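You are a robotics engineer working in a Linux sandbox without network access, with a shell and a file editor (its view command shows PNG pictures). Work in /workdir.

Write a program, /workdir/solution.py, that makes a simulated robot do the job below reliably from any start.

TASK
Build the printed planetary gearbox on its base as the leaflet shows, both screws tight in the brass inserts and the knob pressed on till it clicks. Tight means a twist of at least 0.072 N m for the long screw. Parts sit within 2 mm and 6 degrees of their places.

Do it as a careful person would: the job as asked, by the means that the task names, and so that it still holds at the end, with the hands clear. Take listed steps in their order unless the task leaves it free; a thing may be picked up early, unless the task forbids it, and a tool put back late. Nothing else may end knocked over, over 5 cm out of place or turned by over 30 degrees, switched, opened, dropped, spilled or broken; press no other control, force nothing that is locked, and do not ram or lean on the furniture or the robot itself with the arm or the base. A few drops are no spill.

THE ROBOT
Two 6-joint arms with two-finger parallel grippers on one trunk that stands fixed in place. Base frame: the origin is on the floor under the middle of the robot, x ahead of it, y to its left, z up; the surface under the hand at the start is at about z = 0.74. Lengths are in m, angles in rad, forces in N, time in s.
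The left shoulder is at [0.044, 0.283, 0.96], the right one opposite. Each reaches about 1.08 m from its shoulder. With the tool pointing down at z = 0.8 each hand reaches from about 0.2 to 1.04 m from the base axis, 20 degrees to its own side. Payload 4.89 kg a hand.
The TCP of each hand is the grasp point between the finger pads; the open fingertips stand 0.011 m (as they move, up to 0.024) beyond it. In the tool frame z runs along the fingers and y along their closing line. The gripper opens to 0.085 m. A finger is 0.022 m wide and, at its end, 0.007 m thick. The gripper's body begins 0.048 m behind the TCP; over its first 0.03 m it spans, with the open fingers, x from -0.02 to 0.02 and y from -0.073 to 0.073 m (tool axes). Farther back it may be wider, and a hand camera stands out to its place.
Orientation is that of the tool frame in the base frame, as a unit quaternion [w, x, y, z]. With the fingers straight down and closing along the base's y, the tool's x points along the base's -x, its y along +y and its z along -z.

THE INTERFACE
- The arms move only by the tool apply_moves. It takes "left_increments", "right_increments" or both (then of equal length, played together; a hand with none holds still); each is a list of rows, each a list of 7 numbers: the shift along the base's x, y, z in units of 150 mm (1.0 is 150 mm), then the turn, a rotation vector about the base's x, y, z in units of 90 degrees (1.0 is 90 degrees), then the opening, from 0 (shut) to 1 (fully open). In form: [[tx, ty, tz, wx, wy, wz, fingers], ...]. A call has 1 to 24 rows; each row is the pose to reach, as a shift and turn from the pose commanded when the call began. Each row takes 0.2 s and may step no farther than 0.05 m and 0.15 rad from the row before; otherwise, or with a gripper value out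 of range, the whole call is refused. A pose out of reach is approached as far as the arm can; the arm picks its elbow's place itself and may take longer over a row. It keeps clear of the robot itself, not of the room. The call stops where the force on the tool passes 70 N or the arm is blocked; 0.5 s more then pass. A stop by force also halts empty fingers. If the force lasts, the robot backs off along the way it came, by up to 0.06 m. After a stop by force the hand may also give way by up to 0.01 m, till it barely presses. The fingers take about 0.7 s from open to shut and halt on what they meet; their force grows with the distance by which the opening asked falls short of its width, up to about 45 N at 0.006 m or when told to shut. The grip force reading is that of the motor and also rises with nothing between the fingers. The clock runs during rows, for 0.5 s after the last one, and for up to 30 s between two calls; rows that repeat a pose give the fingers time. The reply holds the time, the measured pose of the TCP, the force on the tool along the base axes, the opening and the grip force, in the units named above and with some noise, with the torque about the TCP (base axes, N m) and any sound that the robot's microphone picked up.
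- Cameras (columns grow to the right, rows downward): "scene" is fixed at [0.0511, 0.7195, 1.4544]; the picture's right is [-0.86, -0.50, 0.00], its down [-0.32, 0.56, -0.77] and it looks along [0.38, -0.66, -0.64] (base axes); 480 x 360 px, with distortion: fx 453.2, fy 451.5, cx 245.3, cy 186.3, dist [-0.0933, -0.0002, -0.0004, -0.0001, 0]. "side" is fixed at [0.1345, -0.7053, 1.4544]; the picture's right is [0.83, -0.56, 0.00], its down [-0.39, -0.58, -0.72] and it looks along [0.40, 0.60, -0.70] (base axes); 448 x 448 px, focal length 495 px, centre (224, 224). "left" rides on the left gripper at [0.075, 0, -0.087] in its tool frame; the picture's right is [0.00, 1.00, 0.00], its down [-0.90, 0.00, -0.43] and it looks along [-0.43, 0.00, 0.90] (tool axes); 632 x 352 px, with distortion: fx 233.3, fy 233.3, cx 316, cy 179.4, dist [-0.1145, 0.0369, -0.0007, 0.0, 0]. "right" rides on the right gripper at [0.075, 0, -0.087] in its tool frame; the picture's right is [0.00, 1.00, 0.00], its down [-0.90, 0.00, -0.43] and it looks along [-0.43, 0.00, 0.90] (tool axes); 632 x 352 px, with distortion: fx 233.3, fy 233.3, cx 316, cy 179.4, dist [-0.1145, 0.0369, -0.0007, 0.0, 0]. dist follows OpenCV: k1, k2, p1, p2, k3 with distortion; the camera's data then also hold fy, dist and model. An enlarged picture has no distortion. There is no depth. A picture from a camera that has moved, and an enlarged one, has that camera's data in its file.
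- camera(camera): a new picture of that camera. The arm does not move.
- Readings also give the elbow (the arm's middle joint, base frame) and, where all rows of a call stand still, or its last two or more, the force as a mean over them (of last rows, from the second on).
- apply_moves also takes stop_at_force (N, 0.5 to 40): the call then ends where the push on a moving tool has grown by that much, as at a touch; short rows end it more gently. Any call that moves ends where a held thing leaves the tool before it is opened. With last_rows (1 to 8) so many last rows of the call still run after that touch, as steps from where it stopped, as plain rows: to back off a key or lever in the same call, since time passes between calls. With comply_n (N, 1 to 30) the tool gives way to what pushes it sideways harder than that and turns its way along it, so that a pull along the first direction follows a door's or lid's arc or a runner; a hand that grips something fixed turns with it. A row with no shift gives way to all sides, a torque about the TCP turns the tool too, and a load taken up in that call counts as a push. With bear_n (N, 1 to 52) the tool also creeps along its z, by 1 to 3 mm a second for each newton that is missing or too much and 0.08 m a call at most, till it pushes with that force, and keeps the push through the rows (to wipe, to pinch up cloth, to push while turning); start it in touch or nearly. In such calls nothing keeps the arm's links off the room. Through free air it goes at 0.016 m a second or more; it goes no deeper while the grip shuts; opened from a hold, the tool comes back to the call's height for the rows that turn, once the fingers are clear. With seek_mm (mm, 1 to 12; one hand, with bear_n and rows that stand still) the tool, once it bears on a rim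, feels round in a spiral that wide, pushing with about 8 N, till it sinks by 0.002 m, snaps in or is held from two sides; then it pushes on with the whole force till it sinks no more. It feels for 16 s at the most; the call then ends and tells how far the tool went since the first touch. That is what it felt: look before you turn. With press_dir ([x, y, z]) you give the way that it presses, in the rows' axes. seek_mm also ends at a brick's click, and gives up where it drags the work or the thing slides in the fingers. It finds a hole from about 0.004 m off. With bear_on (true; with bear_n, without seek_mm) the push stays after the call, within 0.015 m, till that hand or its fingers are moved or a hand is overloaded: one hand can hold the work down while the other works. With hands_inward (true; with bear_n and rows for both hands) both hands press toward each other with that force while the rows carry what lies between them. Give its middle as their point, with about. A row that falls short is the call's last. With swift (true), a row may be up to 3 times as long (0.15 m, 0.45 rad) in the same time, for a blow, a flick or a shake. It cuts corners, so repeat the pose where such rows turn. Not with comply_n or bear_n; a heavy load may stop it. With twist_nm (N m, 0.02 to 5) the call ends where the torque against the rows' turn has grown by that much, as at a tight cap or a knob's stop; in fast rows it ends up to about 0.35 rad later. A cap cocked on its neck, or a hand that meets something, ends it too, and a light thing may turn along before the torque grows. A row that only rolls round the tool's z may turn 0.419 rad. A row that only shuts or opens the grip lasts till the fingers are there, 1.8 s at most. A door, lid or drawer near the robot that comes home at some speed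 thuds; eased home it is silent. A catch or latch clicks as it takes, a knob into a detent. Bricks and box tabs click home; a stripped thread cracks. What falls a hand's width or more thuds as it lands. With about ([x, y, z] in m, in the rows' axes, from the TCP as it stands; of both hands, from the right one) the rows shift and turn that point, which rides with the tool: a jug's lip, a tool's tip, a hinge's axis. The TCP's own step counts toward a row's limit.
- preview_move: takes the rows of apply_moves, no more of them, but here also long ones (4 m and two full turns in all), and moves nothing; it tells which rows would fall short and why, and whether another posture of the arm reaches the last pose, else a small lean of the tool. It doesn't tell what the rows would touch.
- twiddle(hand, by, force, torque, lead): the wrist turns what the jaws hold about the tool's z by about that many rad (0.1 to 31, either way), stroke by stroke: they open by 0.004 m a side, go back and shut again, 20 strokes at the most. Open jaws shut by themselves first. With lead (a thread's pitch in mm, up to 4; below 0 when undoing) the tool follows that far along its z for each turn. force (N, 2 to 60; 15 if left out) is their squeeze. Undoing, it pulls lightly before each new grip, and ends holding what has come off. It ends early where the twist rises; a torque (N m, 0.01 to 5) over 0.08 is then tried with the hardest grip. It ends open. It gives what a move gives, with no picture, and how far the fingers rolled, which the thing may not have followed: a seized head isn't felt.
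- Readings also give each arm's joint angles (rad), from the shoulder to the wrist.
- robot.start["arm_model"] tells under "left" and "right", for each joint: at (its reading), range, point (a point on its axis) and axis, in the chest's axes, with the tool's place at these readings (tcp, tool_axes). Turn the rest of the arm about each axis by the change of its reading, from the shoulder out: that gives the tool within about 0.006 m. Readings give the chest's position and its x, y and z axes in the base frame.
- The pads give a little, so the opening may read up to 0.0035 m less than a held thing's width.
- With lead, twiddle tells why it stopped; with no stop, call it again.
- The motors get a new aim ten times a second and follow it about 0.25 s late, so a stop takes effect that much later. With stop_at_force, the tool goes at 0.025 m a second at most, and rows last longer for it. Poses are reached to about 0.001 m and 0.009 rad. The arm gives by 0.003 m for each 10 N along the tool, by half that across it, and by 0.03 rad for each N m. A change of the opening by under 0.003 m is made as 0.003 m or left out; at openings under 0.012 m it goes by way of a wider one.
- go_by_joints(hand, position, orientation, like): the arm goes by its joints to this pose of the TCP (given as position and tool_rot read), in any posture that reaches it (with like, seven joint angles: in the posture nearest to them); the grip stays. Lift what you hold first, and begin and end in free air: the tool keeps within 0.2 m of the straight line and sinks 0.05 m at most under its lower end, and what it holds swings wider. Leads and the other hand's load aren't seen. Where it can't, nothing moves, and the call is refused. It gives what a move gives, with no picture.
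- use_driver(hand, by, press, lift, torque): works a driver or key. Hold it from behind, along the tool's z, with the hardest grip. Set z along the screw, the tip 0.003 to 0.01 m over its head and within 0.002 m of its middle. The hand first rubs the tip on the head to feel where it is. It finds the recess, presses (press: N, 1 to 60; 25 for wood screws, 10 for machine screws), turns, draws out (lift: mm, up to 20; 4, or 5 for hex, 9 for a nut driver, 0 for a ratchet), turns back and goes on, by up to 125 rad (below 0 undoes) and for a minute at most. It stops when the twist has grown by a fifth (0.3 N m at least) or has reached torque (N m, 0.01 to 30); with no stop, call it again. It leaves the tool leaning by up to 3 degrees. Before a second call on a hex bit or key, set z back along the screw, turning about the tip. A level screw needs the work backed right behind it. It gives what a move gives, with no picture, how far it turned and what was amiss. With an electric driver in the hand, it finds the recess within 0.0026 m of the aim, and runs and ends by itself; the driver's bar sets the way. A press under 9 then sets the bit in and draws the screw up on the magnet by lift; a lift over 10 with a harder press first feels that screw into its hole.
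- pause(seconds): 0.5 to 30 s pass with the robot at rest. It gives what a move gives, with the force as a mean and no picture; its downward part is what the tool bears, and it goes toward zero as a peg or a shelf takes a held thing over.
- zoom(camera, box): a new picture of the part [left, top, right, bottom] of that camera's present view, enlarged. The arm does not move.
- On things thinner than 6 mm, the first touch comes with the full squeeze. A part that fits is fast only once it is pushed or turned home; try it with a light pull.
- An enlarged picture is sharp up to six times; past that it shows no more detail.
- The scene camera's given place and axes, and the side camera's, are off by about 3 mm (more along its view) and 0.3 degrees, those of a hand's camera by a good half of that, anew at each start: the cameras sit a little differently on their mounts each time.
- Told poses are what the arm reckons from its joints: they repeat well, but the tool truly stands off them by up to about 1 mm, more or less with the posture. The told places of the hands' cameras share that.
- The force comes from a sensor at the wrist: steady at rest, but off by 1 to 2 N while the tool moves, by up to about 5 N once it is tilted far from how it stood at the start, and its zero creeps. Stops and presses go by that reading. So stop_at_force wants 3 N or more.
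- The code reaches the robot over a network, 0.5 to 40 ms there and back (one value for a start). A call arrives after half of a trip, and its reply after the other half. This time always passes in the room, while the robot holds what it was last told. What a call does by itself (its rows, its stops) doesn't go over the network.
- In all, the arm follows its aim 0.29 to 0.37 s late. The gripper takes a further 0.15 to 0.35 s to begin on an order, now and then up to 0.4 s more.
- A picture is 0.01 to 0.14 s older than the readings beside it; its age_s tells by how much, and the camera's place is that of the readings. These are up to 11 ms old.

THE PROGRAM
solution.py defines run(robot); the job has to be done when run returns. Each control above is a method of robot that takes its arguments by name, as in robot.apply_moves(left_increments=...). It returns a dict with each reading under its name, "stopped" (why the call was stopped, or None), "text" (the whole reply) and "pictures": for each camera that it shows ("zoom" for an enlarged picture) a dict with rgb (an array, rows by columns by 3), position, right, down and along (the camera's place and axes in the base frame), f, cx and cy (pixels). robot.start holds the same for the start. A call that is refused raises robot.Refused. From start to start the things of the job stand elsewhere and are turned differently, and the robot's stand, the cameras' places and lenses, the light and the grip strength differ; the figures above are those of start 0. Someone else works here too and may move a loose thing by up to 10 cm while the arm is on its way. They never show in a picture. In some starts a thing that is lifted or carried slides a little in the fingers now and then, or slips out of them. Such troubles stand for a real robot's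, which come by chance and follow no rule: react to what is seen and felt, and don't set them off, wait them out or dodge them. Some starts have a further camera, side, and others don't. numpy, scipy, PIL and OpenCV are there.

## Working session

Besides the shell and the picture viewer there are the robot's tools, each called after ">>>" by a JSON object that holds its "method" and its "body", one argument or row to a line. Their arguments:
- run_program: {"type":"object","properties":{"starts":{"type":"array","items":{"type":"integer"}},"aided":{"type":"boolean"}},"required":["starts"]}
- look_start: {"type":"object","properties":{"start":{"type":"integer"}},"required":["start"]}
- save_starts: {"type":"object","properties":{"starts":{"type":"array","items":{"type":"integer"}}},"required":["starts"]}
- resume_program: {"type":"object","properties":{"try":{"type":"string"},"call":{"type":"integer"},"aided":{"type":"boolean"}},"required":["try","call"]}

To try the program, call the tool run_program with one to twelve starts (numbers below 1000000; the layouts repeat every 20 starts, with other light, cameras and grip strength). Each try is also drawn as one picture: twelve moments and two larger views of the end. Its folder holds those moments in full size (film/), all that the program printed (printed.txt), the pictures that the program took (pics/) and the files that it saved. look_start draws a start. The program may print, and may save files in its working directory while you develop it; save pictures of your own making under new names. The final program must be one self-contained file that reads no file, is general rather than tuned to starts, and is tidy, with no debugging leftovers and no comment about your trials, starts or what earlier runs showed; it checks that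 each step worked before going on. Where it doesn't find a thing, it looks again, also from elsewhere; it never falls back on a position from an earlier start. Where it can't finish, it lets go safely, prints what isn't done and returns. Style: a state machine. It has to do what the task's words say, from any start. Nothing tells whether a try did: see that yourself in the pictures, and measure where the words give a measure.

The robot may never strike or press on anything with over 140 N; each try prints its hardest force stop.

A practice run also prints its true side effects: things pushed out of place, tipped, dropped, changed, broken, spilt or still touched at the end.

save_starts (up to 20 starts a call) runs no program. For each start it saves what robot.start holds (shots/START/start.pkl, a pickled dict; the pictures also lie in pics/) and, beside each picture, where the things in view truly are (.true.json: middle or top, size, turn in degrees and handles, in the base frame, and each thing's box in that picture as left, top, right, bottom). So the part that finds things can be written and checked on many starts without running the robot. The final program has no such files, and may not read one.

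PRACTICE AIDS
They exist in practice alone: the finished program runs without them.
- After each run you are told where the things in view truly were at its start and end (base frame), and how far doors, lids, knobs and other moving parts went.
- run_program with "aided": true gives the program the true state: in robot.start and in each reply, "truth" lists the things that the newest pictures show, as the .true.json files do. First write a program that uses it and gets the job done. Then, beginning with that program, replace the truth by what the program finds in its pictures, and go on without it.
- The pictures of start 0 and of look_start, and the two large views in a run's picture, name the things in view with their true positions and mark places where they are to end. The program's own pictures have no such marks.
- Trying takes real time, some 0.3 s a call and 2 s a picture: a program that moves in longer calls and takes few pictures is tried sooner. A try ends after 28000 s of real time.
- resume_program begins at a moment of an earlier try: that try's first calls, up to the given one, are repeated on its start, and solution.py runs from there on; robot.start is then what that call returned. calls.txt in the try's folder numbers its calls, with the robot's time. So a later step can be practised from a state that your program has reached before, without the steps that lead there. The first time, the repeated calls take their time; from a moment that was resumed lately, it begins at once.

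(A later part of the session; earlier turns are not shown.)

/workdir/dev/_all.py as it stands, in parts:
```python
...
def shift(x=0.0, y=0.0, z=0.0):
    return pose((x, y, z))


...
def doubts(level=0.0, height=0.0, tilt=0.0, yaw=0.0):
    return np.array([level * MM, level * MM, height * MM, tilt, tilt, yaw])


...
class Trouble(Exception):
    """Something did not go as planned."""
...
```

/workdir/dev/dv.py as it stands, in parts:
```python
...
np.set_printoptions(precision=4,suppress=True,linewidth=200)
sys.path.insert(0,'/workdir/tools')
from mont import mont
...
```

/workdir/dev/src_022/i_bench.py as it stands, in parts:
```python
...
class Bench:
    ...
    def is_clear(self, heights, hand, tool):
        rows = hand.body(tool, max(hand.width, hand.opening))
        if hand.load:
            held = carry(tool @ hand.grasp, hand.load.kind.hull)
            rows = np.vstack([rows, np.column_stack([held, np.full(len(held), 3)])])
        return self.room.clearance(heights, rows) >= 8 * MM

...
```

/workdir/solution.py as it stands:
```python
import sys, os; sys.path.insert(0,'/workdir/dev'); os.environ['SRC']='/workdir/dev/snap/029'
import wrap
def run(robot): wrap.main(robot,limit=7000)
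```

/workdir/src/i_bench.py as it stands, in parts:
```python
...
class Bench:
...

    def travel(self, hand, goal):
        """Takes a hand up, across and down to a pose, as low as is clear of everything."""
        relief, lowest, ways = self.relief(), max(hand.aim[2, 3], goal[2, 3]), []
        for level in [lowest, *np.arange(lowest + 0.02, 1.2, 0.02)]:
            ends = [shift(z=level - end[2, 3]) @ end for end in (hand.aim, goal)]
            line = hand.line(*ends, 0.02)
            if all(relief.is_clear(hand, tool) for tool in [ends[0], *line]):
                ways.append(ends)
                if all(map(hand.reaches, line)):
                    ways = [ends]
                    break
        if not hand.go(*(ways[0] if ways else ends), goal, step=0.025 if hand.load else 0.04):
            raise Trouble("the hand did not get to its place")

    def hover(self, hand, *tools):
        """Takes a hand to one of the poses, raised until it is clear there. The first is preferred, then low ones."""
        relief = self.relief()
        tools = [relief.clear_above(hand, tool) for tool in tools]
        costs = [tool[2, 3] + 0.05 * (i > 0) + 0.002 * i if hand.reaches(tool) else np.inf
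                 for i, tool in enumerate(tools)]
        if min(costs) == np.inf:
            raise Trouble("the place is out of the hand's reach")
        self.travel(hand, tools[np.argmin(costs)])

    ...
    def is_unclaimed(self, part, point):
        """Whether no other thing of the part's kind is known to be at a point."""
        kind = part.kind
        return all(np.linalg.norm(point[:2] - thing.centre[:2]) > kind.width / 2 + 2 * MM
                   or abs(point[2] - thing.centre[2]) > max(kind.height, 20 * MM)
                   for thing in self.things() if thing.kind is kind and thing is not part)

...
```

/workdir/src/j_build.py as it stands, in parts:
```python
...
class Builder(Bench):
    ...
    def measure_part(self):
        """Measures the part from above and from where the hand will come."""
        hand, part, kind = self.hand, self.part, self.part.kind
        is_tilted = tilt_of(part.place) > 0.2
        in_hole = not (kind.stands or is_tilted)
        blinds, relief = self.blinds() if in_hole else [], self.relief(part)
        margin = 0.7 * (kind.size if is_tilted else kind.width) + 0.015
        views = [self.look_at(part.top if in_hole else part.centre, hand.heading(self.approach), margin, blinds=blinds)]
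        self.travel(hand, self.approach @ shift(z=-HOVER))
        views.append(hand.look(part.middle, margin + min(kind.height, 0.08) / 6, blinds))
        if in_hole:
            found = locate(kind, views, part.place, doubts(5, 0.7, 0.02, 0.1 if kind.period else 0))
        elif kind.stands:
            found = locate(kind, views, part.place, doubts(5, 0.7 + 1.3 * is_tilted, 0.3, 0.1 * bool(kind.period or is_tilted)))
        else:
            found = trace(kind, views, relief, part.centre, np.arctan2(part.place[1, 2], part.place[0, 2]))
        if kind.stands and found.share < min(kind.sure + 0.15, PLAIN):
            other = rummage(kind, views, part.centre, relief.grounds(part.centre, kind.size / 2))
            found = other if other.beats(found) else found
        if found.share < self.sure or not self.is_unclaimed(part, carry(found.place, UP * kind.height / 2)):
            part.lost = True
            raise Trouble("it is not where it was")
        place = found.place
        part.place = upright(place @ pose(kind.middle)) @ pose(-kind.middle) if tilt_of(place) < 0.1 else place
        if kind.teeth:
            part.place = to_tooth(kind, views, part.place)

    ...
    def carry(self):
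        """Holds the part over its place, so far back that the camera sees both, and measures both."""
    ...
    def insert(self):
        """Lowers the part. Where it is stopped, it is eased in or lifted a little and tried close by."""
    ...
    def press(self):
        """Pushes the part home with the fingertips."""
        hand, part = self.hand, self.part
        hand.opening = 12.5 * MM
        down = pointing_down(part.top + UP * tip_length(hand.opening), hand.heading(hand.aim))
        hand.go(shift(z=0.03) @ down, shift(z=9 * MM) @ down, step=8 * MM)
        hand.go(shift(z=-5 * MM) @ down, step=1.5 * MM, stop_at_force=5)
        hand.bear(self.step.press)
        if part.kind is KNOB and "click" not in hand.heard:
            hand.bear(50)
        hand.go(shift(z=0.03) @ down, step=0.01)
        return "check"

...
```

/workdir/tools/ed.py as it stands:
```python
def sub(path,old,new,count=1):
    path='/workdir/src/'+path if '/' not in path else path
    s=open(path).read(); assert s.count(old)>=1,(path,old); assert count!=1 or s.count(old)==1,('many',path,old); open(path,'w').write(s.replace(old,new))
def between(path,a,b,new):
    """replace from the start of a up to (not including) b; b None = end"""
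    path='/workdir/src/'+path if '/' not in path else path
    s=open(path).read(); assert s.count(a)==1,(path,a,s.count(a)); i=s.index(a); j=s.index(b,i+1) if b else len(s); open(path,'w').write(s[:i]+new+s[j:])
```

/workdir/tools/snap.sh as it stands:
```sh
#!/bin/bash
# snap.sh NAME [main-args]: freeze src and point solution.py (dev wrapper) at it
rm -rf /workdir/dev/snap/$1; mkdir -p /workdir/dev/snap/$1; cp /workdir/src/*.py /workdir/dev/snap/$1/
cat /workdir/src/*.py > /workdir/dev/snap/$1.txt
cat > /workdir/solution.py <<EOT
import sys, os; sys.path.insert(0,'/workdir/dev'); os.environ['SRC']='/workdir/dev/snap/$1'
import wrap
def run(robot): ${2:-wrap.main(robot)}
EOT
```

View /workdir/v/a.jpg

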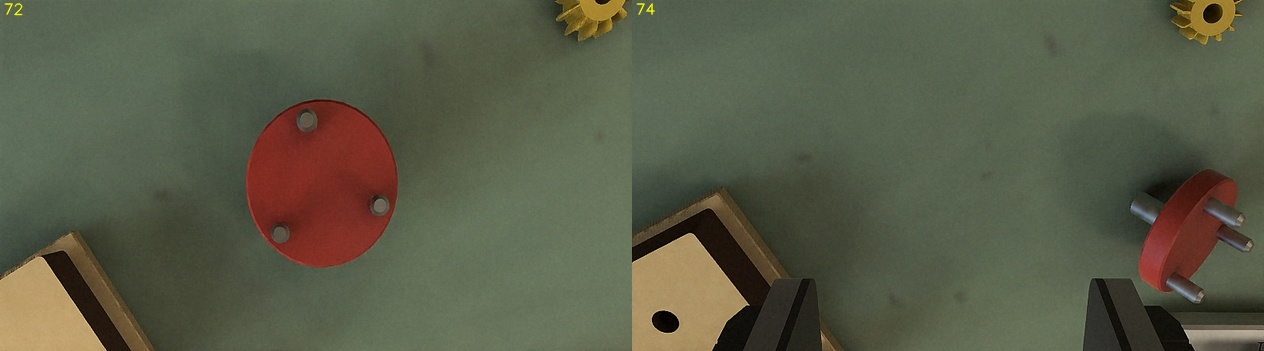

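```bash
cd /workdir; cat src/d_view.py
```

```text
# ---------------------------------------------------------------- measuring in pictures

WOBBLE = 0.15 * MM
CHANCE = 0.25   # the share of edges that agree with a picture by chance


def sample(image, pixels):
    """The image at these places, NaN outside it."""
    flat = pixels.reshape(-1, 2).astype(np.float32)
    padded = np.vstack([flat, np.zeros((-len(flat) % 512, 2), np.float32)]).reshape(-1, 512, 2)
    values = cv2.remap(image, padded, None, cv2.INTER_LINEAR, borderValue=(np.nan,) * 4)
    return values.reshape(-1, *image.shape[2:])[:len(flat)].reshape(pixels.shape[:-1] + image.shape[2:])


def contrast(inside, outside, look, level):
    difference = (inside - outside) / (level[..., None] + 15)
    plain = np.sqrt((difference ** 2).mean(-1))
    return np.nan_to_num(np.where(look.any(-1), (difference * look).sum(-1), plain))


def camera_pose(picture):
    axes = np.column_stack([picture["right"], picture["down"], picture["along"]])
    return pose(picture["position"], Rotation.from_matrix(axes).as_matrix())


class View:
    """An enlarged picture with the place of its camera and the blinds: shapes that block the sight."""

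    def __init__(self, picture, mount, blinds=()):
        self.told = camera_pose(picture)
        self.told_focal = picture["f"]
        self.centre = np.array([picture["cx"], picture["cy"]]) - 0.5
        self.rgb = np.asarray(picture["rgb"])
        self.blinds = list(blinds)
        self.softened = {}
        self.correct(mount)

    def correct(self, mount):
        """Applies the camera's true seat on the hand: shift, turn and change of focal length."""
        self.camera = self.told @ pose(mount[:3], turn(mount[3:6]))
        self.eye = self.camera[:3, 3]
        self.focal = self.told_focal * (1 + mount[6])

    def image(self, blur=0.8):
        blur = max(round(blur * 2) / 2, 0.8)
        if blur not in self.softened:
            self.softened = {blur: cv2.GaussianBlur(self.rgb.astype(np.float32), (0, 0), blur)}
        return self.softened[blur]

    def edginess(self):
        tones = np.log(self.image() + 12)
        slopes = [cv2.Sobel(tones, -1, *order, scale=0.25) for order in ((1, 0), (0, 1))]
        return np.hypot(*slopes).max(-1)

    def project(self, points):
        local = (points - self.eye) @ self.camera[:3, :3]
        return local[..., :2] / np.maximum(local[..., 2:], 0.01) * self.focal + self.centre

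    def scale(self, point):
        """Pixels to the metre at a point."""
        return self.focal / max((point - self.eye) @ self.camera[:3, 2], 0.01)

    def shows(self, points, margin=3):
        pixels = self.project(points)
        inside = ((pixels > margin) & (pixels < np.array(self.rgb.shape[1::-1]) - margin)).all(-1)
        for shape, place in self.blinds:
            back = inverse(place)
            inside &= ~shape.hides(carry(back, points), carry(back, self.eye))
        return inside

    def edges(self, shape, place):
        """The shape's edges in sight: own points, outward directions in the picture, looks."""
        rows = shape.edges(carry(inverse(place), self.eye))
        rows = rows[self.shows(carry(place, rows[:, :3]))]
        pixels, along, out = (self.project(carry(place, rows[:, :3] + 1e-4 * step))
                              for step in (0, rows[:, 3:6], rows[:, 6:9]))
        normals = unit(along - pixels)[:, ::-1] * (1, -1)
        normals *= np.sign(((out - pixels) * normals).sum(1) + 1e-12)[:, None]
        return rows[:, :3], normals, rows[:, 9:]

    def match(self, shape, place, reach, wobble=0):
        """Looks for each edge within reach (pixels): own points, normals, pixels, weights."""
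        points, normals, looks = self.edges(shape, place)
        if len(points) == 0:
            return points, normals, normals, np.zeros(0)
        pixels = self.project(carry(place, points)) + wobble
        steps = np.arange(-np.ceil(reach) - 1.5, np.ceil(reach) + 1.6, 0.5)
        profile = sample(self.image(), pixels[:, None] + normals[:, None] * steps[:, None])
        level = np.nan_to_num(profile).mean((1, 2))[:, None]
        strength = contrast(profile[:, :-4], profile[:, 4:], looks[:, None], level)
        before, peak, after, steps = strength[:, :-2], strength[:, 1:-1], strength[:, 2:], steps[3:-3]
        merit = np.sqrt(np.maximum(peak, 0)) * ((peak >= before) & (peak > after))
        merit *= np.exp(-(steps / reach) ** 2 / 2)
        best = np.arange(len(points)), merit.argmax(1)
        before, peak, after = before[best], peak[best], after[best]
        offset = steps[best[1]] + (before - after) / np.minimum(4 * (before - 2 * peak + after), -1e-6)
        weights = np.clip((peak - 0.025) / 0.05, 0, 1) * (merit[best] > 0)
        return points, normals, pixels + normals * np.clip(offset, -reach, reach)[:, None], weights


def scan(shape, views, places, offsets, step):
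    """How well the edges show for each of the places, shifted by each of the offsets."""
    scores = np.full((len(views), len(places), len(offsets)), np.nan)
    for i, view in enumerate(views):
        gap = max(0.7 * step * view.scale(places[0][:3, 3]), 1.0)
        image = view.image(0.6 * gap)
        for j, place in enumerate(places):
            points, normals, looks = view.edges(shape, place)
            if len(points) < 12:
                continue
            pixels = view.project(carry(place, points) + offsets[:, None])
            inside, outside = sample(image, pixels - gap * normals), sample(image, pixels + gap * normals)
            strength = contrast(inside, outside, looks, (inside + outside).mean(-1) / 2)
            scores[i, j] = np.tanh(strength / 0.2).mean(1)
    return np.nansum(scores, 0) / np.maximum(np.isfinite(scores).sum(0), 1)


def lattice(*lines):
    return np.stack(np.meshgrid(*lines), -1).reshape(-1, len(lines))


def grid(reach, step):
    line = np.arange(-round(reach / step), round(reach / step) + 1) * step
    offsets = lattice(line, line, [0])
    return offsets[np.linalg.norm(offsets, axis=1) <= reach + step / 2]


def best_of(shape, views, places, offsets, step, count=1):
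    """The best shift for each of the best places."""
    scores = scan(shape, views, places, offsets, step)
    return [pose(offsets[scores[j].argmax()]) @ places[j] for j in np.argsort(-scores.max(1))[:count]]


class Fit(NamedTuple):
    """A pose, with the share and the number of edges by which the pictures bear it out."""
    place: np.ndarray
    share: float = 0.0
    count: int = 0

    @property
    def evidence(self):
        return (self.share - CHANCE) * self.count

    def beats(self, other, margin=0.06):
        return self.evidence > other.evidence + margin * other.count


def best_fit(fits):
    return max(fits, key=lambda found: found.evidence)


def fit(shape, views, place, doubt, reach=1.5 * MM, pivot=(0, 0, 0), axes=np.eye(3)):
    """Moves the shape onto its edges.

    doubt says how far (three shifts of the pivot, three turns, in the axes) it may lie from the given pose.
    Each picture may be shifted a little too, as the camera's place is not told exactly.
    """
    prior, scales = place, np.array([view.scale(place[:3, 3]) for view in views])
    stiffness = np.diag(1 / np.r_[np.maximum(doubt, 1e-6), np.repeat(WOBBLE * scales, 2)] ** 2)
    stiffness[:6, :6] = np.kron(np.eye(2), axes) @ stiffness[:6, :6] @ np.kron(np.eye(2), axes.T)
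    wobbles = np.zeros((len(views), 2))
    for fraction in (1, 0.6, 0.35, 0.2, 0.1, 0):
        reaches = np.maximum(fraction * reach * scales, 1.8)
        matches = [view.match(shape, place, r, wobble) for view, r, wobble in zip(views, reaches, wobbles)]
        for _ in range(3):
            centre, agree = carry(place, pivot), []
            away = np.r_[centre - carry(prior, pivot), turn_vector(place @ inverse(prior)), wobbles.ravel()]
            normal, pull = stiffness.copy(), stiffness @ away
            for i, (view, (points, normals, pixels, weights)) in enumerate(zip(views, matches)):
                world = carry(place, points)
                seen = view.project(world)
                errors = ((seen + wobbles[i] - pixels) * normals).sum(1)
                slopes = ((view.project(world + np.eye(3)[:, None] * 1e-5) - seen) * normals).sum(2).T / 1e-5
                slopes = np.hstack([slopes, np.cross(world - centre, slopes), np.kron(np.eye(len(views))[i], normals)])
                agree.append(weights * (np.abs(errors) < np.clip(0.15 * MM * scales[i], 0.6, 1.5)))
                weights = weights / (1 + (errors / (0.3 * reaches[i])) ** 2) ** 2
                normal += slopes.T @ (slopes * weights[:, None])
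                pull += slopes.T @ (errors * weights)
            change = -np.linalg.solve(normal, pull)
            place = pose(centre + change[:3], turn(change[3:6])) @ pose(-centre) @ place
            wobbles += change[6:].reshape(-1, 2)
    agree = np.concatenate(agree)
    count = max(len(agree), 20)
    return Fit(place, agree.sum() / count, count)


def doubts(level=0.0, height=0.0, tilt=0.0, yaw=0.0):
    return np.array([level * MM, level * MM, height * MM, tilt, tilt, yaw])


def locate(kind, views, place, doubt, reach=6 * MM, shape=None):
    """Fits a thing at a pose, or at the place within reach of it that clearly suits the pictures better."""
    shape = shape or kind.shape
    span = min(kind.period / 2, 2 * doubt[5])
    places = [place @ spin(angle) for angle in np.linspace(-span, span, 1 + 2 * int(span / 0.07))]
    step = max(reach / 8, 0.6 * MM)
    there, *others = (fit(shape, views, start, doubt, 1.5 * step, kind.middle)
                      for start in [place, *best_of(shape, views, places, grid(reach, step), step, 2)])
    return best_fit(others) if best_fit(others).beats(there, 0.03) else there


def fit_held(kind, views, tool, grasp):
    """Fits a thing in the fingers. Returns the fit and whether it has clearly slid or turned from the grasp.

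    One camera cannot tell how far away a thin thing is, so such a thing is taken to slide only downward.
    """
    axes, held, is_thin = tool[:3, :3], tool @ grasp, kind.width < 10 * MM
    grip, yaw = tool @ pose(carry(grasp, kind.middle)), 0.015 if kind is DRIVER else 0.05 * (kind.period > 0)

    def refit(start, across, along, turning):
        doubt = np.array([across * MM, 0.5 * MM, along * MM, max(turning / 2, 0.012), turning, yaw])
        return fit(kind.shape, views, start, doubt, MM + kind.height / 70, kind.middle, axes)

    def loosely(starts):
        return best_fit(refit(start, 0.4 if is_thin else 1.5, 2, 0.04) for start in starts)

    firm = refit(held, 0.4, 0.4, 0.015 if kind.stands else 0.004)
    slides = np.outer(np.arange(-12, 17) * MM, unit(UP @ axes * (-1, 0, -1)) @ axes.T)
    moved = loosely([held, *(pose(slides[i]) @ held for i in (10, 14)), *best_of(kind.shape, views, [held], slides, MM)])
    if max(firm.share, moved.share) < 1.2 * kind.sure:
        angles = np.arange(-25, 26) * min(MM / kind.size, 0.025)
        rolls = np.linspace(-0.03, 0.03, 5) if kind is DRIVER else [0]
        places = [grip @ pose(rotation=turn(vector)) @ inverse(grip) @ held for vector in lattice(rolls, angles, [0])]
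        if not is_thin:
            slides = np.array([(x, 0, z) for x in range(-7, 8) for z in range(-8, 15)]) * MM @ axes.T
        turned = loosely(best_of(kind.shape, views, places, slides, MM, 4))
        moved = turned if turned.beats(moved, 0.1) else moved
    return (moved, True) if moved.beats(firm, 0.1) else (firm, False)


def rest_poses(kind, tilt, ground, point, pivot):
    """The poses in which a thing may lie, tilted so (degrees) on a ground (mm), with its pivot over a point."""
    step = np.clip(6 * MM / kind.size, 0.06, 0.35)
    headings = np.arange(0, 2 * np.pi, step) if tilt % 180 else [0]
    spins = np.arange(0, kind.period - 1e-6, 0.5 if tilt % 180 else min(step, 0.15)) if kind.period else [0]
    if tilt == 90 and kind.period == np.pi / 2:
        spins = [0]
    places = [shift(*point[:2]) @ spin(heading) @ lean(np.radians(tilt)) @ spin(angle) @ pose(-pivot)
              for heading in headings for angle in spins]
    return [shift(z=TABLE + ground * MM - carry(place, kind.hull)[:, 2].min()) @ place for place in places]


def rummage(kind, views, point, grounds):
    """Finds a thing that lies near a point in whatever way, on one of the grounds (mm over the table)."""
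    centre, fits, doubt = UP * kind.height / 2, [], doubts(5, 3, 0.2, 0.2)
    reach = np.clip(0.35 * kind.size, 12 * MM, 22 * MM)
    for tilt, ground in {*kind.rests, *itertools.product((0, *kind.falls), grounds)}:
        places = rest_poses(kind, tilt, ground, point, centre)
        for start in best_of(kind.shape, views, places, grid(reach, reach / 7), reach / 7, 2):
            start = best_of(kind.shape, views, [start], grid(4 * MM, MM), MM)[0]
            fits.append(fit(kind.shape, views, start, doubt, 3 * MM, centre))
    return fit(kind.shape, views, best_fit(fits).place, doubt, 1.5 * MM, centre)


def stripiness(kind, views, rods, are_alike=False):
    """How clearly lying rods (rows of centre, heading, tilt) show as grey stripes that end where they do.

    If the rods lie much alike, the stretches that are hidden on the middle one do not count.
    """
    half = kind.height / 2 / MM
    probes = [(along, 0, 0, 3.5, 1) for along in np.linspace(1.5 - half, half - 1.5, 20)]
    probes += [(side * (half + beyond), 0, 0, 3.5, -1) for side in (-1, 1) for beyond in (1.5, 4, 7)]
    probes += [(half - 2, side * 3.6, 3.5, 0, 1.5) for side in (-1, 1) if kind is SCREW]
    probes, (heading, tilt) = np.array(probes), rods[:, 3:].T
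    axes = np.array([[np.cos(heading) * np.sin(tilt), np.sin(heading) * np.sin(tilt), np.cos(tilt)],
                     [-np.sin(heading), np.cos(heading), 0 * tilt]]).transpose(2, 0, 1)
    points = np.array([rods[:, None, :3] + (probes[:, :2] + side * probes[:, 2:4]) * MM @ axes for side in (0, -1, 1)])
    scores = full = 0
    for view in views:
        weights = probes[:, 4] * (view.shows(points[0, len(rods) // 2]) if are_alike else 1)
        middle, one, other = sample(view.image(0.7 * MM * view.scale(rods[0, :3])), view.project(points))
        level = middle.mean(-1) + 15
        ridge = np.sqrt(np.maximum(((middle - one) * (middle - other)).mean(-1), 0)) / level
        tinge = np.maximum(middle @ (-0.5, 1, -0.5) / 0.11, middle @ (1, 0, -1) / 0.55) / level
        marks = np.nan_to_num(np.tanh(ridge / 0.15) * np.clip(2 - 2 * tinge, 0, 1))
        scores, full = scores + marks @ weights, full + np.maximum(weights, 0).sum()
    return scores / max(full, 13 * len(views))


def trace(kind, views, relief, point, heading):
    """Fits a rod that lies about so. Its shiny sides mirror the ground, so it has no sharp edges to go by."""
    steps = lattice(*[np.linspace(-1, 1, 7)] * 3) * (7 * MM, 3 * MM, 0.07)
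    for size in (1, 0.5, 0.2):
        rods = relief.lay(kind, point + size * steps * (1, 1, 0) @ turn(UP * heading).T, heading + size * steps[:, 2])
        scores = stripiness(kind, views, rods, True)
        *point, heading, tilt = rods[scores.argmax()]
    return Fit(pose(point) @ spin(heading) @ lean(tilt) @ shift(z=-kind.height / 2), scores.max() - CHANCE, 100)


def find_rod(kind, views, relief, point):
    """Finds a rod that lies near a point."""
    offsets, starts = lattice(np.arange(-49, 50, 7), np.arange(-50, 50, 1.8), [0]) * MM, []
    for heading in np.arange(0, np.pi, 0.05):
        centres = point + offsets @ turn(UP * heading).T
        scores = stripiness(kind, views[:1], np.hstack([centres, np.tile((heading, np.pi / 2), (len(centres), 1))]))
        starts.append((scores.max(), centres[scores.argmax()], heading))
    starts = sorted(starts, key=lambda start: -start[0])[:10]
    return best_fit(trace(kind, views, relief, centre, heading + turned)
                    for _, centre, heading in starts for turned in (0, np.pi)[:2 - kind.either_way])


def to_tooth(kind, views, place):
    """A gear's pose, turned so that its x axis runs through a tooth."""
    angle = np.radians(np.arange(0, 360, 0.5))
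    ridges = []
    for view, (radius, drop) in itertools.product(views, ((6.5, 0), (7, 0.05), (7.5, 0.2), (8, 0.5))):
        circle = np.column_stack([radius * np.cos(angle), radius * np.sin(angle), 0 * angle + kind.teeth - drop])
        points = carry(place, circle * MM)
        light = np.log(sample(view.image(), view.project(points))[:, :2].mean(1) + 8)
        light[~view.shows(points)] = np.nan
        ridge = np.tanh((light - np.maximum(np.roll(light, 9), np.roll(light, -9))) / 0.2)
        ridges.append(np.maximum(np.nan_to_num(ridge), 0).reshape(12, 60))
    ridge = np.vstack(ridges).mean(0)
    phase = np.angle((np.maximum(ridge - ridge.mean(), 0) * np.exp(12j * angle[:60])).sum()) / 12
    return place @ spin(phase)


def calibrate(views, shape, place):
    """Finds the camera's true seat on the hand from views of the gearbox. Returns it with the gearbox's pose."""
    spread = np.r_[np.repeat([1.5, 2, 3, 10, 50], [3, 3, 1, 2, 1]) * MM, np.full(3 * len(views), WOBBLE)]

    def unpack(values):
        for view in views:
            view.correct(values[:7])
        return shift(*values[7:9]) @ place @ spin(values[9])

    def errors(values):
        base, rows = unpack(values), [0.5 * values / spread]
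        for view, wobble, (points, normals, pixels, weights) in zip(views, values[10:].reshape(-1, 3), matches):
            rows.append(((view.project(carry(base, points) + wobble) - pixels) * normals).sum(1) * weights)
        return np.concatenate(rows)

    values = np.zeros(len(spread))
    for _ in range(2):
        base = unpack(values)
        matches = [view.match(shape, locate(BASE, [view], base, doubts(5, 5, 0.01, 0.03), shape=shape).place, 1.8)
                   for view in views]
        values = least_squares(errors, values, loss="soft_l1", f_scale=0.5, x_scale=1e-3).x
    return values[:7], unpack(values)
```

```bash
cd /workdir; cat dev/m5.py dev/a.py; cat dev/drops.py; grep -n "measure_part" runs/029_start10*/log.txt | awk '{print $0}' | sed 's/runs.029_//' | awk '{for(i=1;i<=NF;i++) if($i=="share") print $(i+1)}' | sort -n | head -30 | tr '\n' ' '
```

```text
import sys; sys.path.insert(0,'/workdir/dev')
from dv import *
import re
def mount(run):
    l=[l for l in open(f'/workdir/runs/{run}/log.txt') if 'mount right' in l][0]
    return np.array(re.search(r'\[(.*?)\]',l).group(1).split(),float)*1e-3
def picof(run,call):
    fs=sorted(glob.glob(f'/workdir/runs/{run}/pics/*zoom.png'))
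    calls=[int(l.split()[0]) for l in open(f'/workdir/runs/{run}/calls.txt') if 'zoom' in l]
    return fs[len(fs)-len(calls)+calls.index(call)]
def view(run,call): return load(picof(run,call),mount(run))
if __name__=='__main__':
    ims=[]
    for c in (118,120):
        v=view('017_start4',c); p,_=G.locate(G.PLANET,[v],G.shift(0.5246,-0.1576,0.74),G.doubts(2,0.01,0,0))
        ims.append(gridlines(ortho(v,p,0.011,0.011,0.00003,0.011),0.011,0.011,0.00003,0.002))
    for c in (187,189):
        v=view('017_start0',c); p,_=G.locate(G.RING,[v],G.shift(0.45287,0.15535,0.74)@G.spin(np.radians(43.1)),G.doubts(2,0.01,0,0.02))
        ims.append(gridlines(ortho(v,p,0.033,0.033,0.00009,0.024),0.033,0.033,0.00009,0.005))
    mont(ims,'/tmp/a.jpg',2)
import sys; sys.path.insert(0,'/workdir/dev')
from dv import *
import wrap as W, re
class R: pass
def st(run,call):
    fs=sorted(glob.glob(f'/workdir/runs/{run}/state*.pkl')); f=[f for f in fs if int(f[-8:-4])<=call][-1]
    return W.unpick(f,R())[1]
def axis(h,tool):
    across,wrist,out,up=h.joints(tool); UP=G.UP
    ahead,distance=np.cross(across,UP),np.hypot(out,up)
    cosine=(G.UPPER_ARM**2+distance**2-G.FOREARM**2)/(2*G.UPPER_ARM*distance)
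    slope=np.arctan2(up,out)+np.arccos(np.clip(cosine,-1,1))
    elbow=h.shoulder+G.UPPER_ARM*(np.cos(slope)*ahead+np.sin(slope)*UP)
    return across,wrist,wrist+h.side*0.13*across,elbow
if __name__=='__main__':
  for run,call,dz in (('023_start76',74,0.003),('023_start69',601,0),('023_start69',610,0),('022_start45',0,0)):
    if call==0: continue
    B=st(run,call); h=B.right; tool=G.shift(z=dz)@B.approach
    across,wrist,end,elbow=axis(h,tool)
    d=[t for t in B.loose if t.kind is G.DRIVER][0]
    print(run,'tool',show(tool@G.DOWN),'driver',show(d.place)); print(' wrist',wrist,'end',end,'elbow',elbow,'shoulder',h.shoulder)
    top=G.carry(d.place,[(x,y,0.224) for x in np.linspace(-.021,.021,7) for y in np.linspace(-.021,.021,7)])
    for name,a,b in (('forearm',end,elbow),('w1',wrist,end)):
        t=np.clip((top-a)@(b-a)/((b-a)@(b-a)),0,1); D=np.linalg.norm(top-(a+t[:,None]*(b-a)),axis=1); k=D.argmin()
        print('  ',name,'dist %.3f at t=%.2f'%(D[k],t[k]),'offset',top[k]-(a+t[k]*(b-a)),'across',(top[k]-(a+t[k]*(b-a)))@across)
    rel=B.relief(B.part); print('   gap',rel.gap(h.arm_points(tool),rel.known))
"""practice of the recovery: the part of one step is let fall on purpose on its way"""
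import sys,os; sys.path.insert(0,'/workdir/dev')
import wrap as W
from dv import G,np
def main(robot,plan,**kw):
    N=int(os.getcwd().split('start')[-1]); first,drops,last=plan[N]
    drops=dict(drops); carry=G.Builder.carry; survey=G.Builder.survey
    def new_survey(B):
        out=survey(B); B.index=first; return out
    def new_carry(B):
        if B.index in drops:
            f=drops.pop(B.index); h=B.hand
            goal=G.shift(*(B.seat_of(B.step)-h.held)[:2,3]*f)@h.aim
            B.hover(h,goal); print('DROP at',W.show(h.held))
            keep,load=h.opening,h.load; h.load=None; h.set_fingers(h.width+0.008); h.load=load; h.set_fingers(keep)
        return carry(B)
    G.Builder.survey=new_survey; G.Builder.carry=new_carry
    W.main(robot,stop=lambda B,name:B.index>last,**kw)
0.22 0.31 0.40 0.51 0.53 0.53 0.53 0.55 0.57 0.58 0.60 0.60 0.61 0.61 0.62 0.62 0.63 0.63 0.63 0.64 0.64 0.64 0.65 0.65 0.65 0.65 0.65 0.65 0.66 0.66 
```

```bash
cd /workdir; for r in runs/029_start10*; do echo $r; awk '/== press \[the knob/ {p=1} p' $r/log.txt | head -12 | cut -c1-220; done | head -70
```

```text
runs/029_start100
== press [the knob] call 582 t=1186 real 3135 cpu 209
      go<press             #583 r [ 396.35   -0.62  887.21] yaw   17.7 tilt  0.3 err   0.3   0.1  -0.3 F  -0.1   0.6  -0.4 w 12.5 
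      go<press             #584 r [ 396.85   -0.42  881.71] yaw   17.7 tilt  0.2 err   0.8   0.3   8.2 F  -0.4   0.2   1.1 w 12.5 STOP
      #585 apply_moves: heard: snap
      bear<press           #585 r [ 397.55   -0.32  879.51] yaw   17.7 tilt  0.3 err   1.5   0.4  -2.2 F  -3.6  -2.7  32.0 w 14.5 
      bear<press           #586 r [ 398.05   -0.42  879.51] yaw   17.7 tilt  0.1 err   0.5  -0.1   9.6 F  -4.5  -6.0  48.7 w 9.9 
      #587 apply_moves: stopped in row 5 (right hand): the held thing left the tool; the commanded pose is now the measured one
      go<press             #589 r [ 395.95   -0.52  908.21] yaw   17.7 tilt  0.3 err  -0.1   0.2  -0.3 F   0.2   0.9  -0.5 w 12.5 
== check [the knob] call 589 t=1200 real 3191 cpu 209
      go<rise              #590 r [ 396.05   -0.72  938.61] yaw   17.7 tilt  0.3 err  -0.0  -0.0   0.1 F  -0.2   0.6  -0.2 w 12.5 
    check          #591 [ 396.59   -0.06  833.70] yaw    2.5 tilt  0.2 share 0.49  moved  0.53  0.61  0.70
== choose [the knob] call 591 t=1201 real 3194 cpu 209
runs/029_start101
== press [the knob] call 522 t=997 real 2875 cpu 132
      go<press             #523 l [ 391.48  -71.55  887.77] yaw  -14.8 tilt  0.1 err   0.2  -0.7   0.2 F  -0.6  -0.4   0.6 w 11.9 
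      go<press             #524 l [ 391.48  -71.45  881.47] yaw  -14.8 tilt  0.1 err   0.2  -0.6   7.9 F  -1.3  -0.6   1.6 w 11.9 STOP
      #525 apply_moves: heard: snap
      bear<press           #525 l [ 392.08  -71.75  879.57] yaw  -14.8 tilt  0.2 err   0.8  -0.9  -1.9 F  -3.5   2.6  30.8 w 12.5 
      bear<press           #526 l [ 392.28  -72.15  879.27] yaw  -14.8 tilt  0.2 err   0.2  -0.4   8.9 F  -6.2   4.8  48.9 w 12.9 
      go<press             #527 l [ 390.78  -70.25  902.17] yaw  -14.8 tilt  0.0 err  -0.5   0.6  -6.4 F  -0.5  -1.2   0.6 w 11.9 
== check [the knob] call 527 t=1007 real 2925 cpu 132
      go<rise              #528 l [ 390.48  -70.25  932.17] yaw  -14.8 tilt  0.0 err  -0.3   0.0   0.0 F  -0.9  -0.6   0.4 w 11.9 
    check          #529 [ 391.94  -71.43  833.45] yaw   30.0 tilt  0.3 share 0.52  moved  0.68 -0.57  0.45
== choose [the knob] call 529 t=1009 real 2928 cpu 132
== finish [the knob] call 529 t=1009 real 2928 cpu 132
runs/029_start102
== press [the knob] call 538 t=1017 real 2563 cpu 102
      go<press             #539 r [ 435.63  -63.22  887.30] yaw   16.4 tilt  0.4 err   1.0  -0.2  -0.2 F  -0.6   1.1   1.1 w 12.4 
      go<press             #540 r [ 435.73  -63.22  880.90] yaw   16.4 tilt  0.4 err   1.1  -0.2   7.4 F  -0.4   1.0   2.9 w 12.4 STOP
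      #541 apply_moves: heard: snap
      bear<press           #541 r [ 436.33  -62.22  879.20] yaw   16.6 tilt  0.1 err   1.7   0.8  -1.7 F  -2.9  -0.5  30.6 w 12.4 
      bear<press           #542 r [ 436.63  -62.12  879.00] yaw   16.6 tilt  0.1 err   0.3   0.1   9.0 F  -5.6  -1.4  48.5 w 12.7 
      go<press             #543 r [ 433.23  -63.42  903.50] yaw   16.4 tilt  0.3 err  -1.4  -0.4  -5.0 F  -0.2   1.5   1.0 w 12.4 
== check [the knob] call 543 t=1028 real 2607 cpu 102
      go<rise              #544 r [ 433.23  -63.42  933.10] yaw   16.4 tilt  0.3 err   0.0   0.0  -0.4 F  -0.5   1.6   0.6 w 12.4 
    check          #545 [ 434.71  -62.99  834.30] yaw    1.6 tilt  0.4 share 0.54  moved  0.10  0.02  1.30
== choose [the knob] call 545 t=1030 real 2609 cpu 102
== finish [the knob] call 545 t=1030 real 2609 cpu 102
runs/029_start103
== press [the knob] call 593 t=1079 real 3113 cpu 106
      go<press             #594 r [ 538.07   29.36  887.59] yaw   14.4 tilt  0.5 err   0.3  -0.6   0.0 F  -0.3  -0.5  -0.1 w 12.3 
      go<press             #595 r [ 538.67   29.66  880.89] yaw   14.3 tilt  0.3 err   0.9  -0.3   7.3 F  -0.2  -0.5   0.6 w 12.3 STOP
      #596 apply_moves: heard: snap
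      bear<press           #596 r [ 539.47   30.86  878.89] yaw   14.3 tilt  0.6 err   1.7   0.9  -2.0 F  -3.7  -3.0  30.0 w 12.9 
      bear<press           #597 r [ 539.47   30.96  878.69] yaw   14.4 tilt  0.8 err   0.0   0.1   8.8 F  -5.6  -4.3  48.7 w 13.2 
      go<press             #598 r [ 536.87   28.66  899.19] yaw   13.9 tilt  0.7 err  -0.9  -1.3  -9.4 F  -0.1  -0.4  -0.5 w 12.3 
== check [the knob] call 598 t=1089 real 3175 cpu 106
      go<rise              #599 r [ 536.77   28.66  929.39] yaw   13.9 tilt  0.6 err  -0.1   0.0   0.2 F  -0.5  -0.5  -0.6 w 12.3 
    check          #600 [ 538.82   30.30  833.20] yaw   -0.7 tilt  0.2 share 0.50  moved  1.06  0.35  0.20
== choose [the knob] call 600 t=1091 real 3178 cpu 106
== finish [the knob] call 600 t=1091 real 3178 cpu 106
runs/029_start104
== press [the knob] call 557 t=1019 real 3023 cpu 107
      go<press             #558 r [ 408.82 -110.37  887.35] yaw   14.4 tilt  0.1 err   0.2  -0.3  -0.2 F   0.3  -1.6   0.0 w 12.3 
      go<press             #559 r [ 409.22 -110.27  880.85] yaw   14.4 tilt  0.0 err   0.6  -0.2   7.3 F  -0.5  -1.4   0.6 w 12.3 STOP
      #560 apply_moves: heard: snap
      bear<press           #560 r [ 409.62 -109.77  878.85] yaw   14.4 tilt  0.3 err   1.0   0.3  -2.0 F  -3.6  -3.5  30.9 w 12.9 
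      bear<press           #561 r [ 409.92 -109.47  878.75] yaw   14.5 tilt  0.4 err   0.3   0.3   9.2 F  -5.7  -4.9  48.3 w 11.5 
      #562 apply_moves: stopped in row 4 (right hand): the held thing left the tool; the commanded pose is now the measured one
      go<press             #564 r [ 408.82 -110.07  908.15] yaw   14.6 tilt  0.3 err   0.2   0.0  -0.4 F  -0.3  -1.5  -0.4 w 12.9 
== check [the knob] call 564 t=1033 real 3089 cpu 107
      go<rise              #565 r [ 408.62 -109.97  938.95] yaw   14.6 tilt  0.3 err   0.0   0.1   0.4 F  -0.3  -1.3   0.2 w 12.9 
    check          #566 [ 409.27 -110.07  833.52] yaw   -0.3 tilt  0.1 share 0.49  moved  0.68  0.01  0.52
== choose [the knob] call 566 t=1034 real 3092 cpu 108
runs/029_start105
== press [the knob] call 608 t=1140 real 3010 cpu 151
      go<press             #609 r [ 459.51    2.94  887.40] yaw   16.2 tilt  0.3 err   0.2   0.1  -0.1 F  -0.5   0.8   0.6 w 12.3 
      go<press             #610 r [ 459.51    3.04  881.20] yaw   16.2 tilt  0.3 err   0.2   0.2   7.7 F  -0.9   1.1   1.2 w 12.3 STOP
      #611 apply_moves: heard: snap
```

```bash
cd /workdir; cat > /tmp/e.py <<'EOF'
import sys; sys.path.insert(0,'/workdir/tools')
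from ed import *
between('i_bench.py','    def travel(self, hand, goal):','    def hover(self','''    def travel(self, hand, goal):
        """Takes a hand up, across and down to a pose, as low as is clear. To a far place it sinks on the way."""
        relief, start, ways = self.relief(), max(hand.aim[2, 3], goal[2, 3]), []
        levels = [start, *np.arange(start + 0.02, 1.2, 0.02)]
        highest = [shift(z=levels[-1] - end[2, 3]) @ end for end in (hand.aim, goal)]
        for level in [*levels, *np.arange(start - 0.02, goal[2, 3] - 0.02, -0.02)]:
            ends = [shift(z=max(level - end[2, 3], 0)) @ end for end in (hand.aim, goal)]
            line = hand.line(*ends, 0.02)
            if all(relief.is_clear(hand, tool) for tool in [ends[0], *line]):
                ways.append(ends)
                if all(map(hand.reaches, line)):
                    ways = [ends]
                    break
        if not hand.go(*(ways[0] if ways else highest), goal, step=0.025 if hand.load else 0.04):
            raise Trouble("the hand did not get to its place")

''')
sub('j_build.py','''        if found.share < self.sure or not self.is_unclaimed(part, carry(found.place, UP * kind.height / 2)):
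''','''        has_gone = kind.stands and fit(kind.shape, views[-1:], found.place, doubts(0.3, 0.3)).share < self.sure / 2
        if has_gone or found.share < self.sure or not self.is_unclaimed(part, carry(found.place, UP * kind.height / 2)):
''')
sub('j_build.py','''"click" not in hand.heard''','''"snap" not in hand.heard''')
EOF
python3 /tmp/e.py; grep -c "heard: snap" runs/02[2-9]*/log.txt | grep -v ":0" | wc -l; grep -l "== press \[the knob" runs/02[2-9]*/log.txt | wc -l; cat dev/fakeall.sh; nproc; free -g | head -2
```

```text
15
15
#!/bin/bash
cd /workdir
printf "%s\n" 022_start40 022_start41 022_start42 022_start43 022_start44 022_start45 018_start6 018_start7 022_start48 023_start69 023_start70 022_start51 023_start72 023_start73 023_start74 023_start75 023_start76 023_start77 023_start78 023_start79 | xargs -P2 -I{} sh -c "python3 dev/fake.py {} $1 2>&1 | tail -1 | sed 's/^/{} /'"
2
               total        used        free      shared  buff/cache   available
Mem:               3           0           2           0           0           3
```

```bash
cd /workdir; (timeout 280 python3 dev/fake.py 029_start105 fresh 2>&1 | tail -3) & (timeout 280 python3 dev/fake.py 029_start101 fresh 2>&1 | tail -3); wait; tools/snap.sh 030 "wrap.main(robot,limit=7000)"; cat solution.py
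```

```text
END index 20 calls 487 real 85 cpu 84 mem 280 
END index 20 calls 488 real 104 cpu 101 mem 281 
import sys, os; sys.path.insert(0,'/workdir/dev'); os.environ['SRC']='/workdir/dev/snap/030'
import wrap
def run(robot): wrap.main(robot,limit=7000)
```

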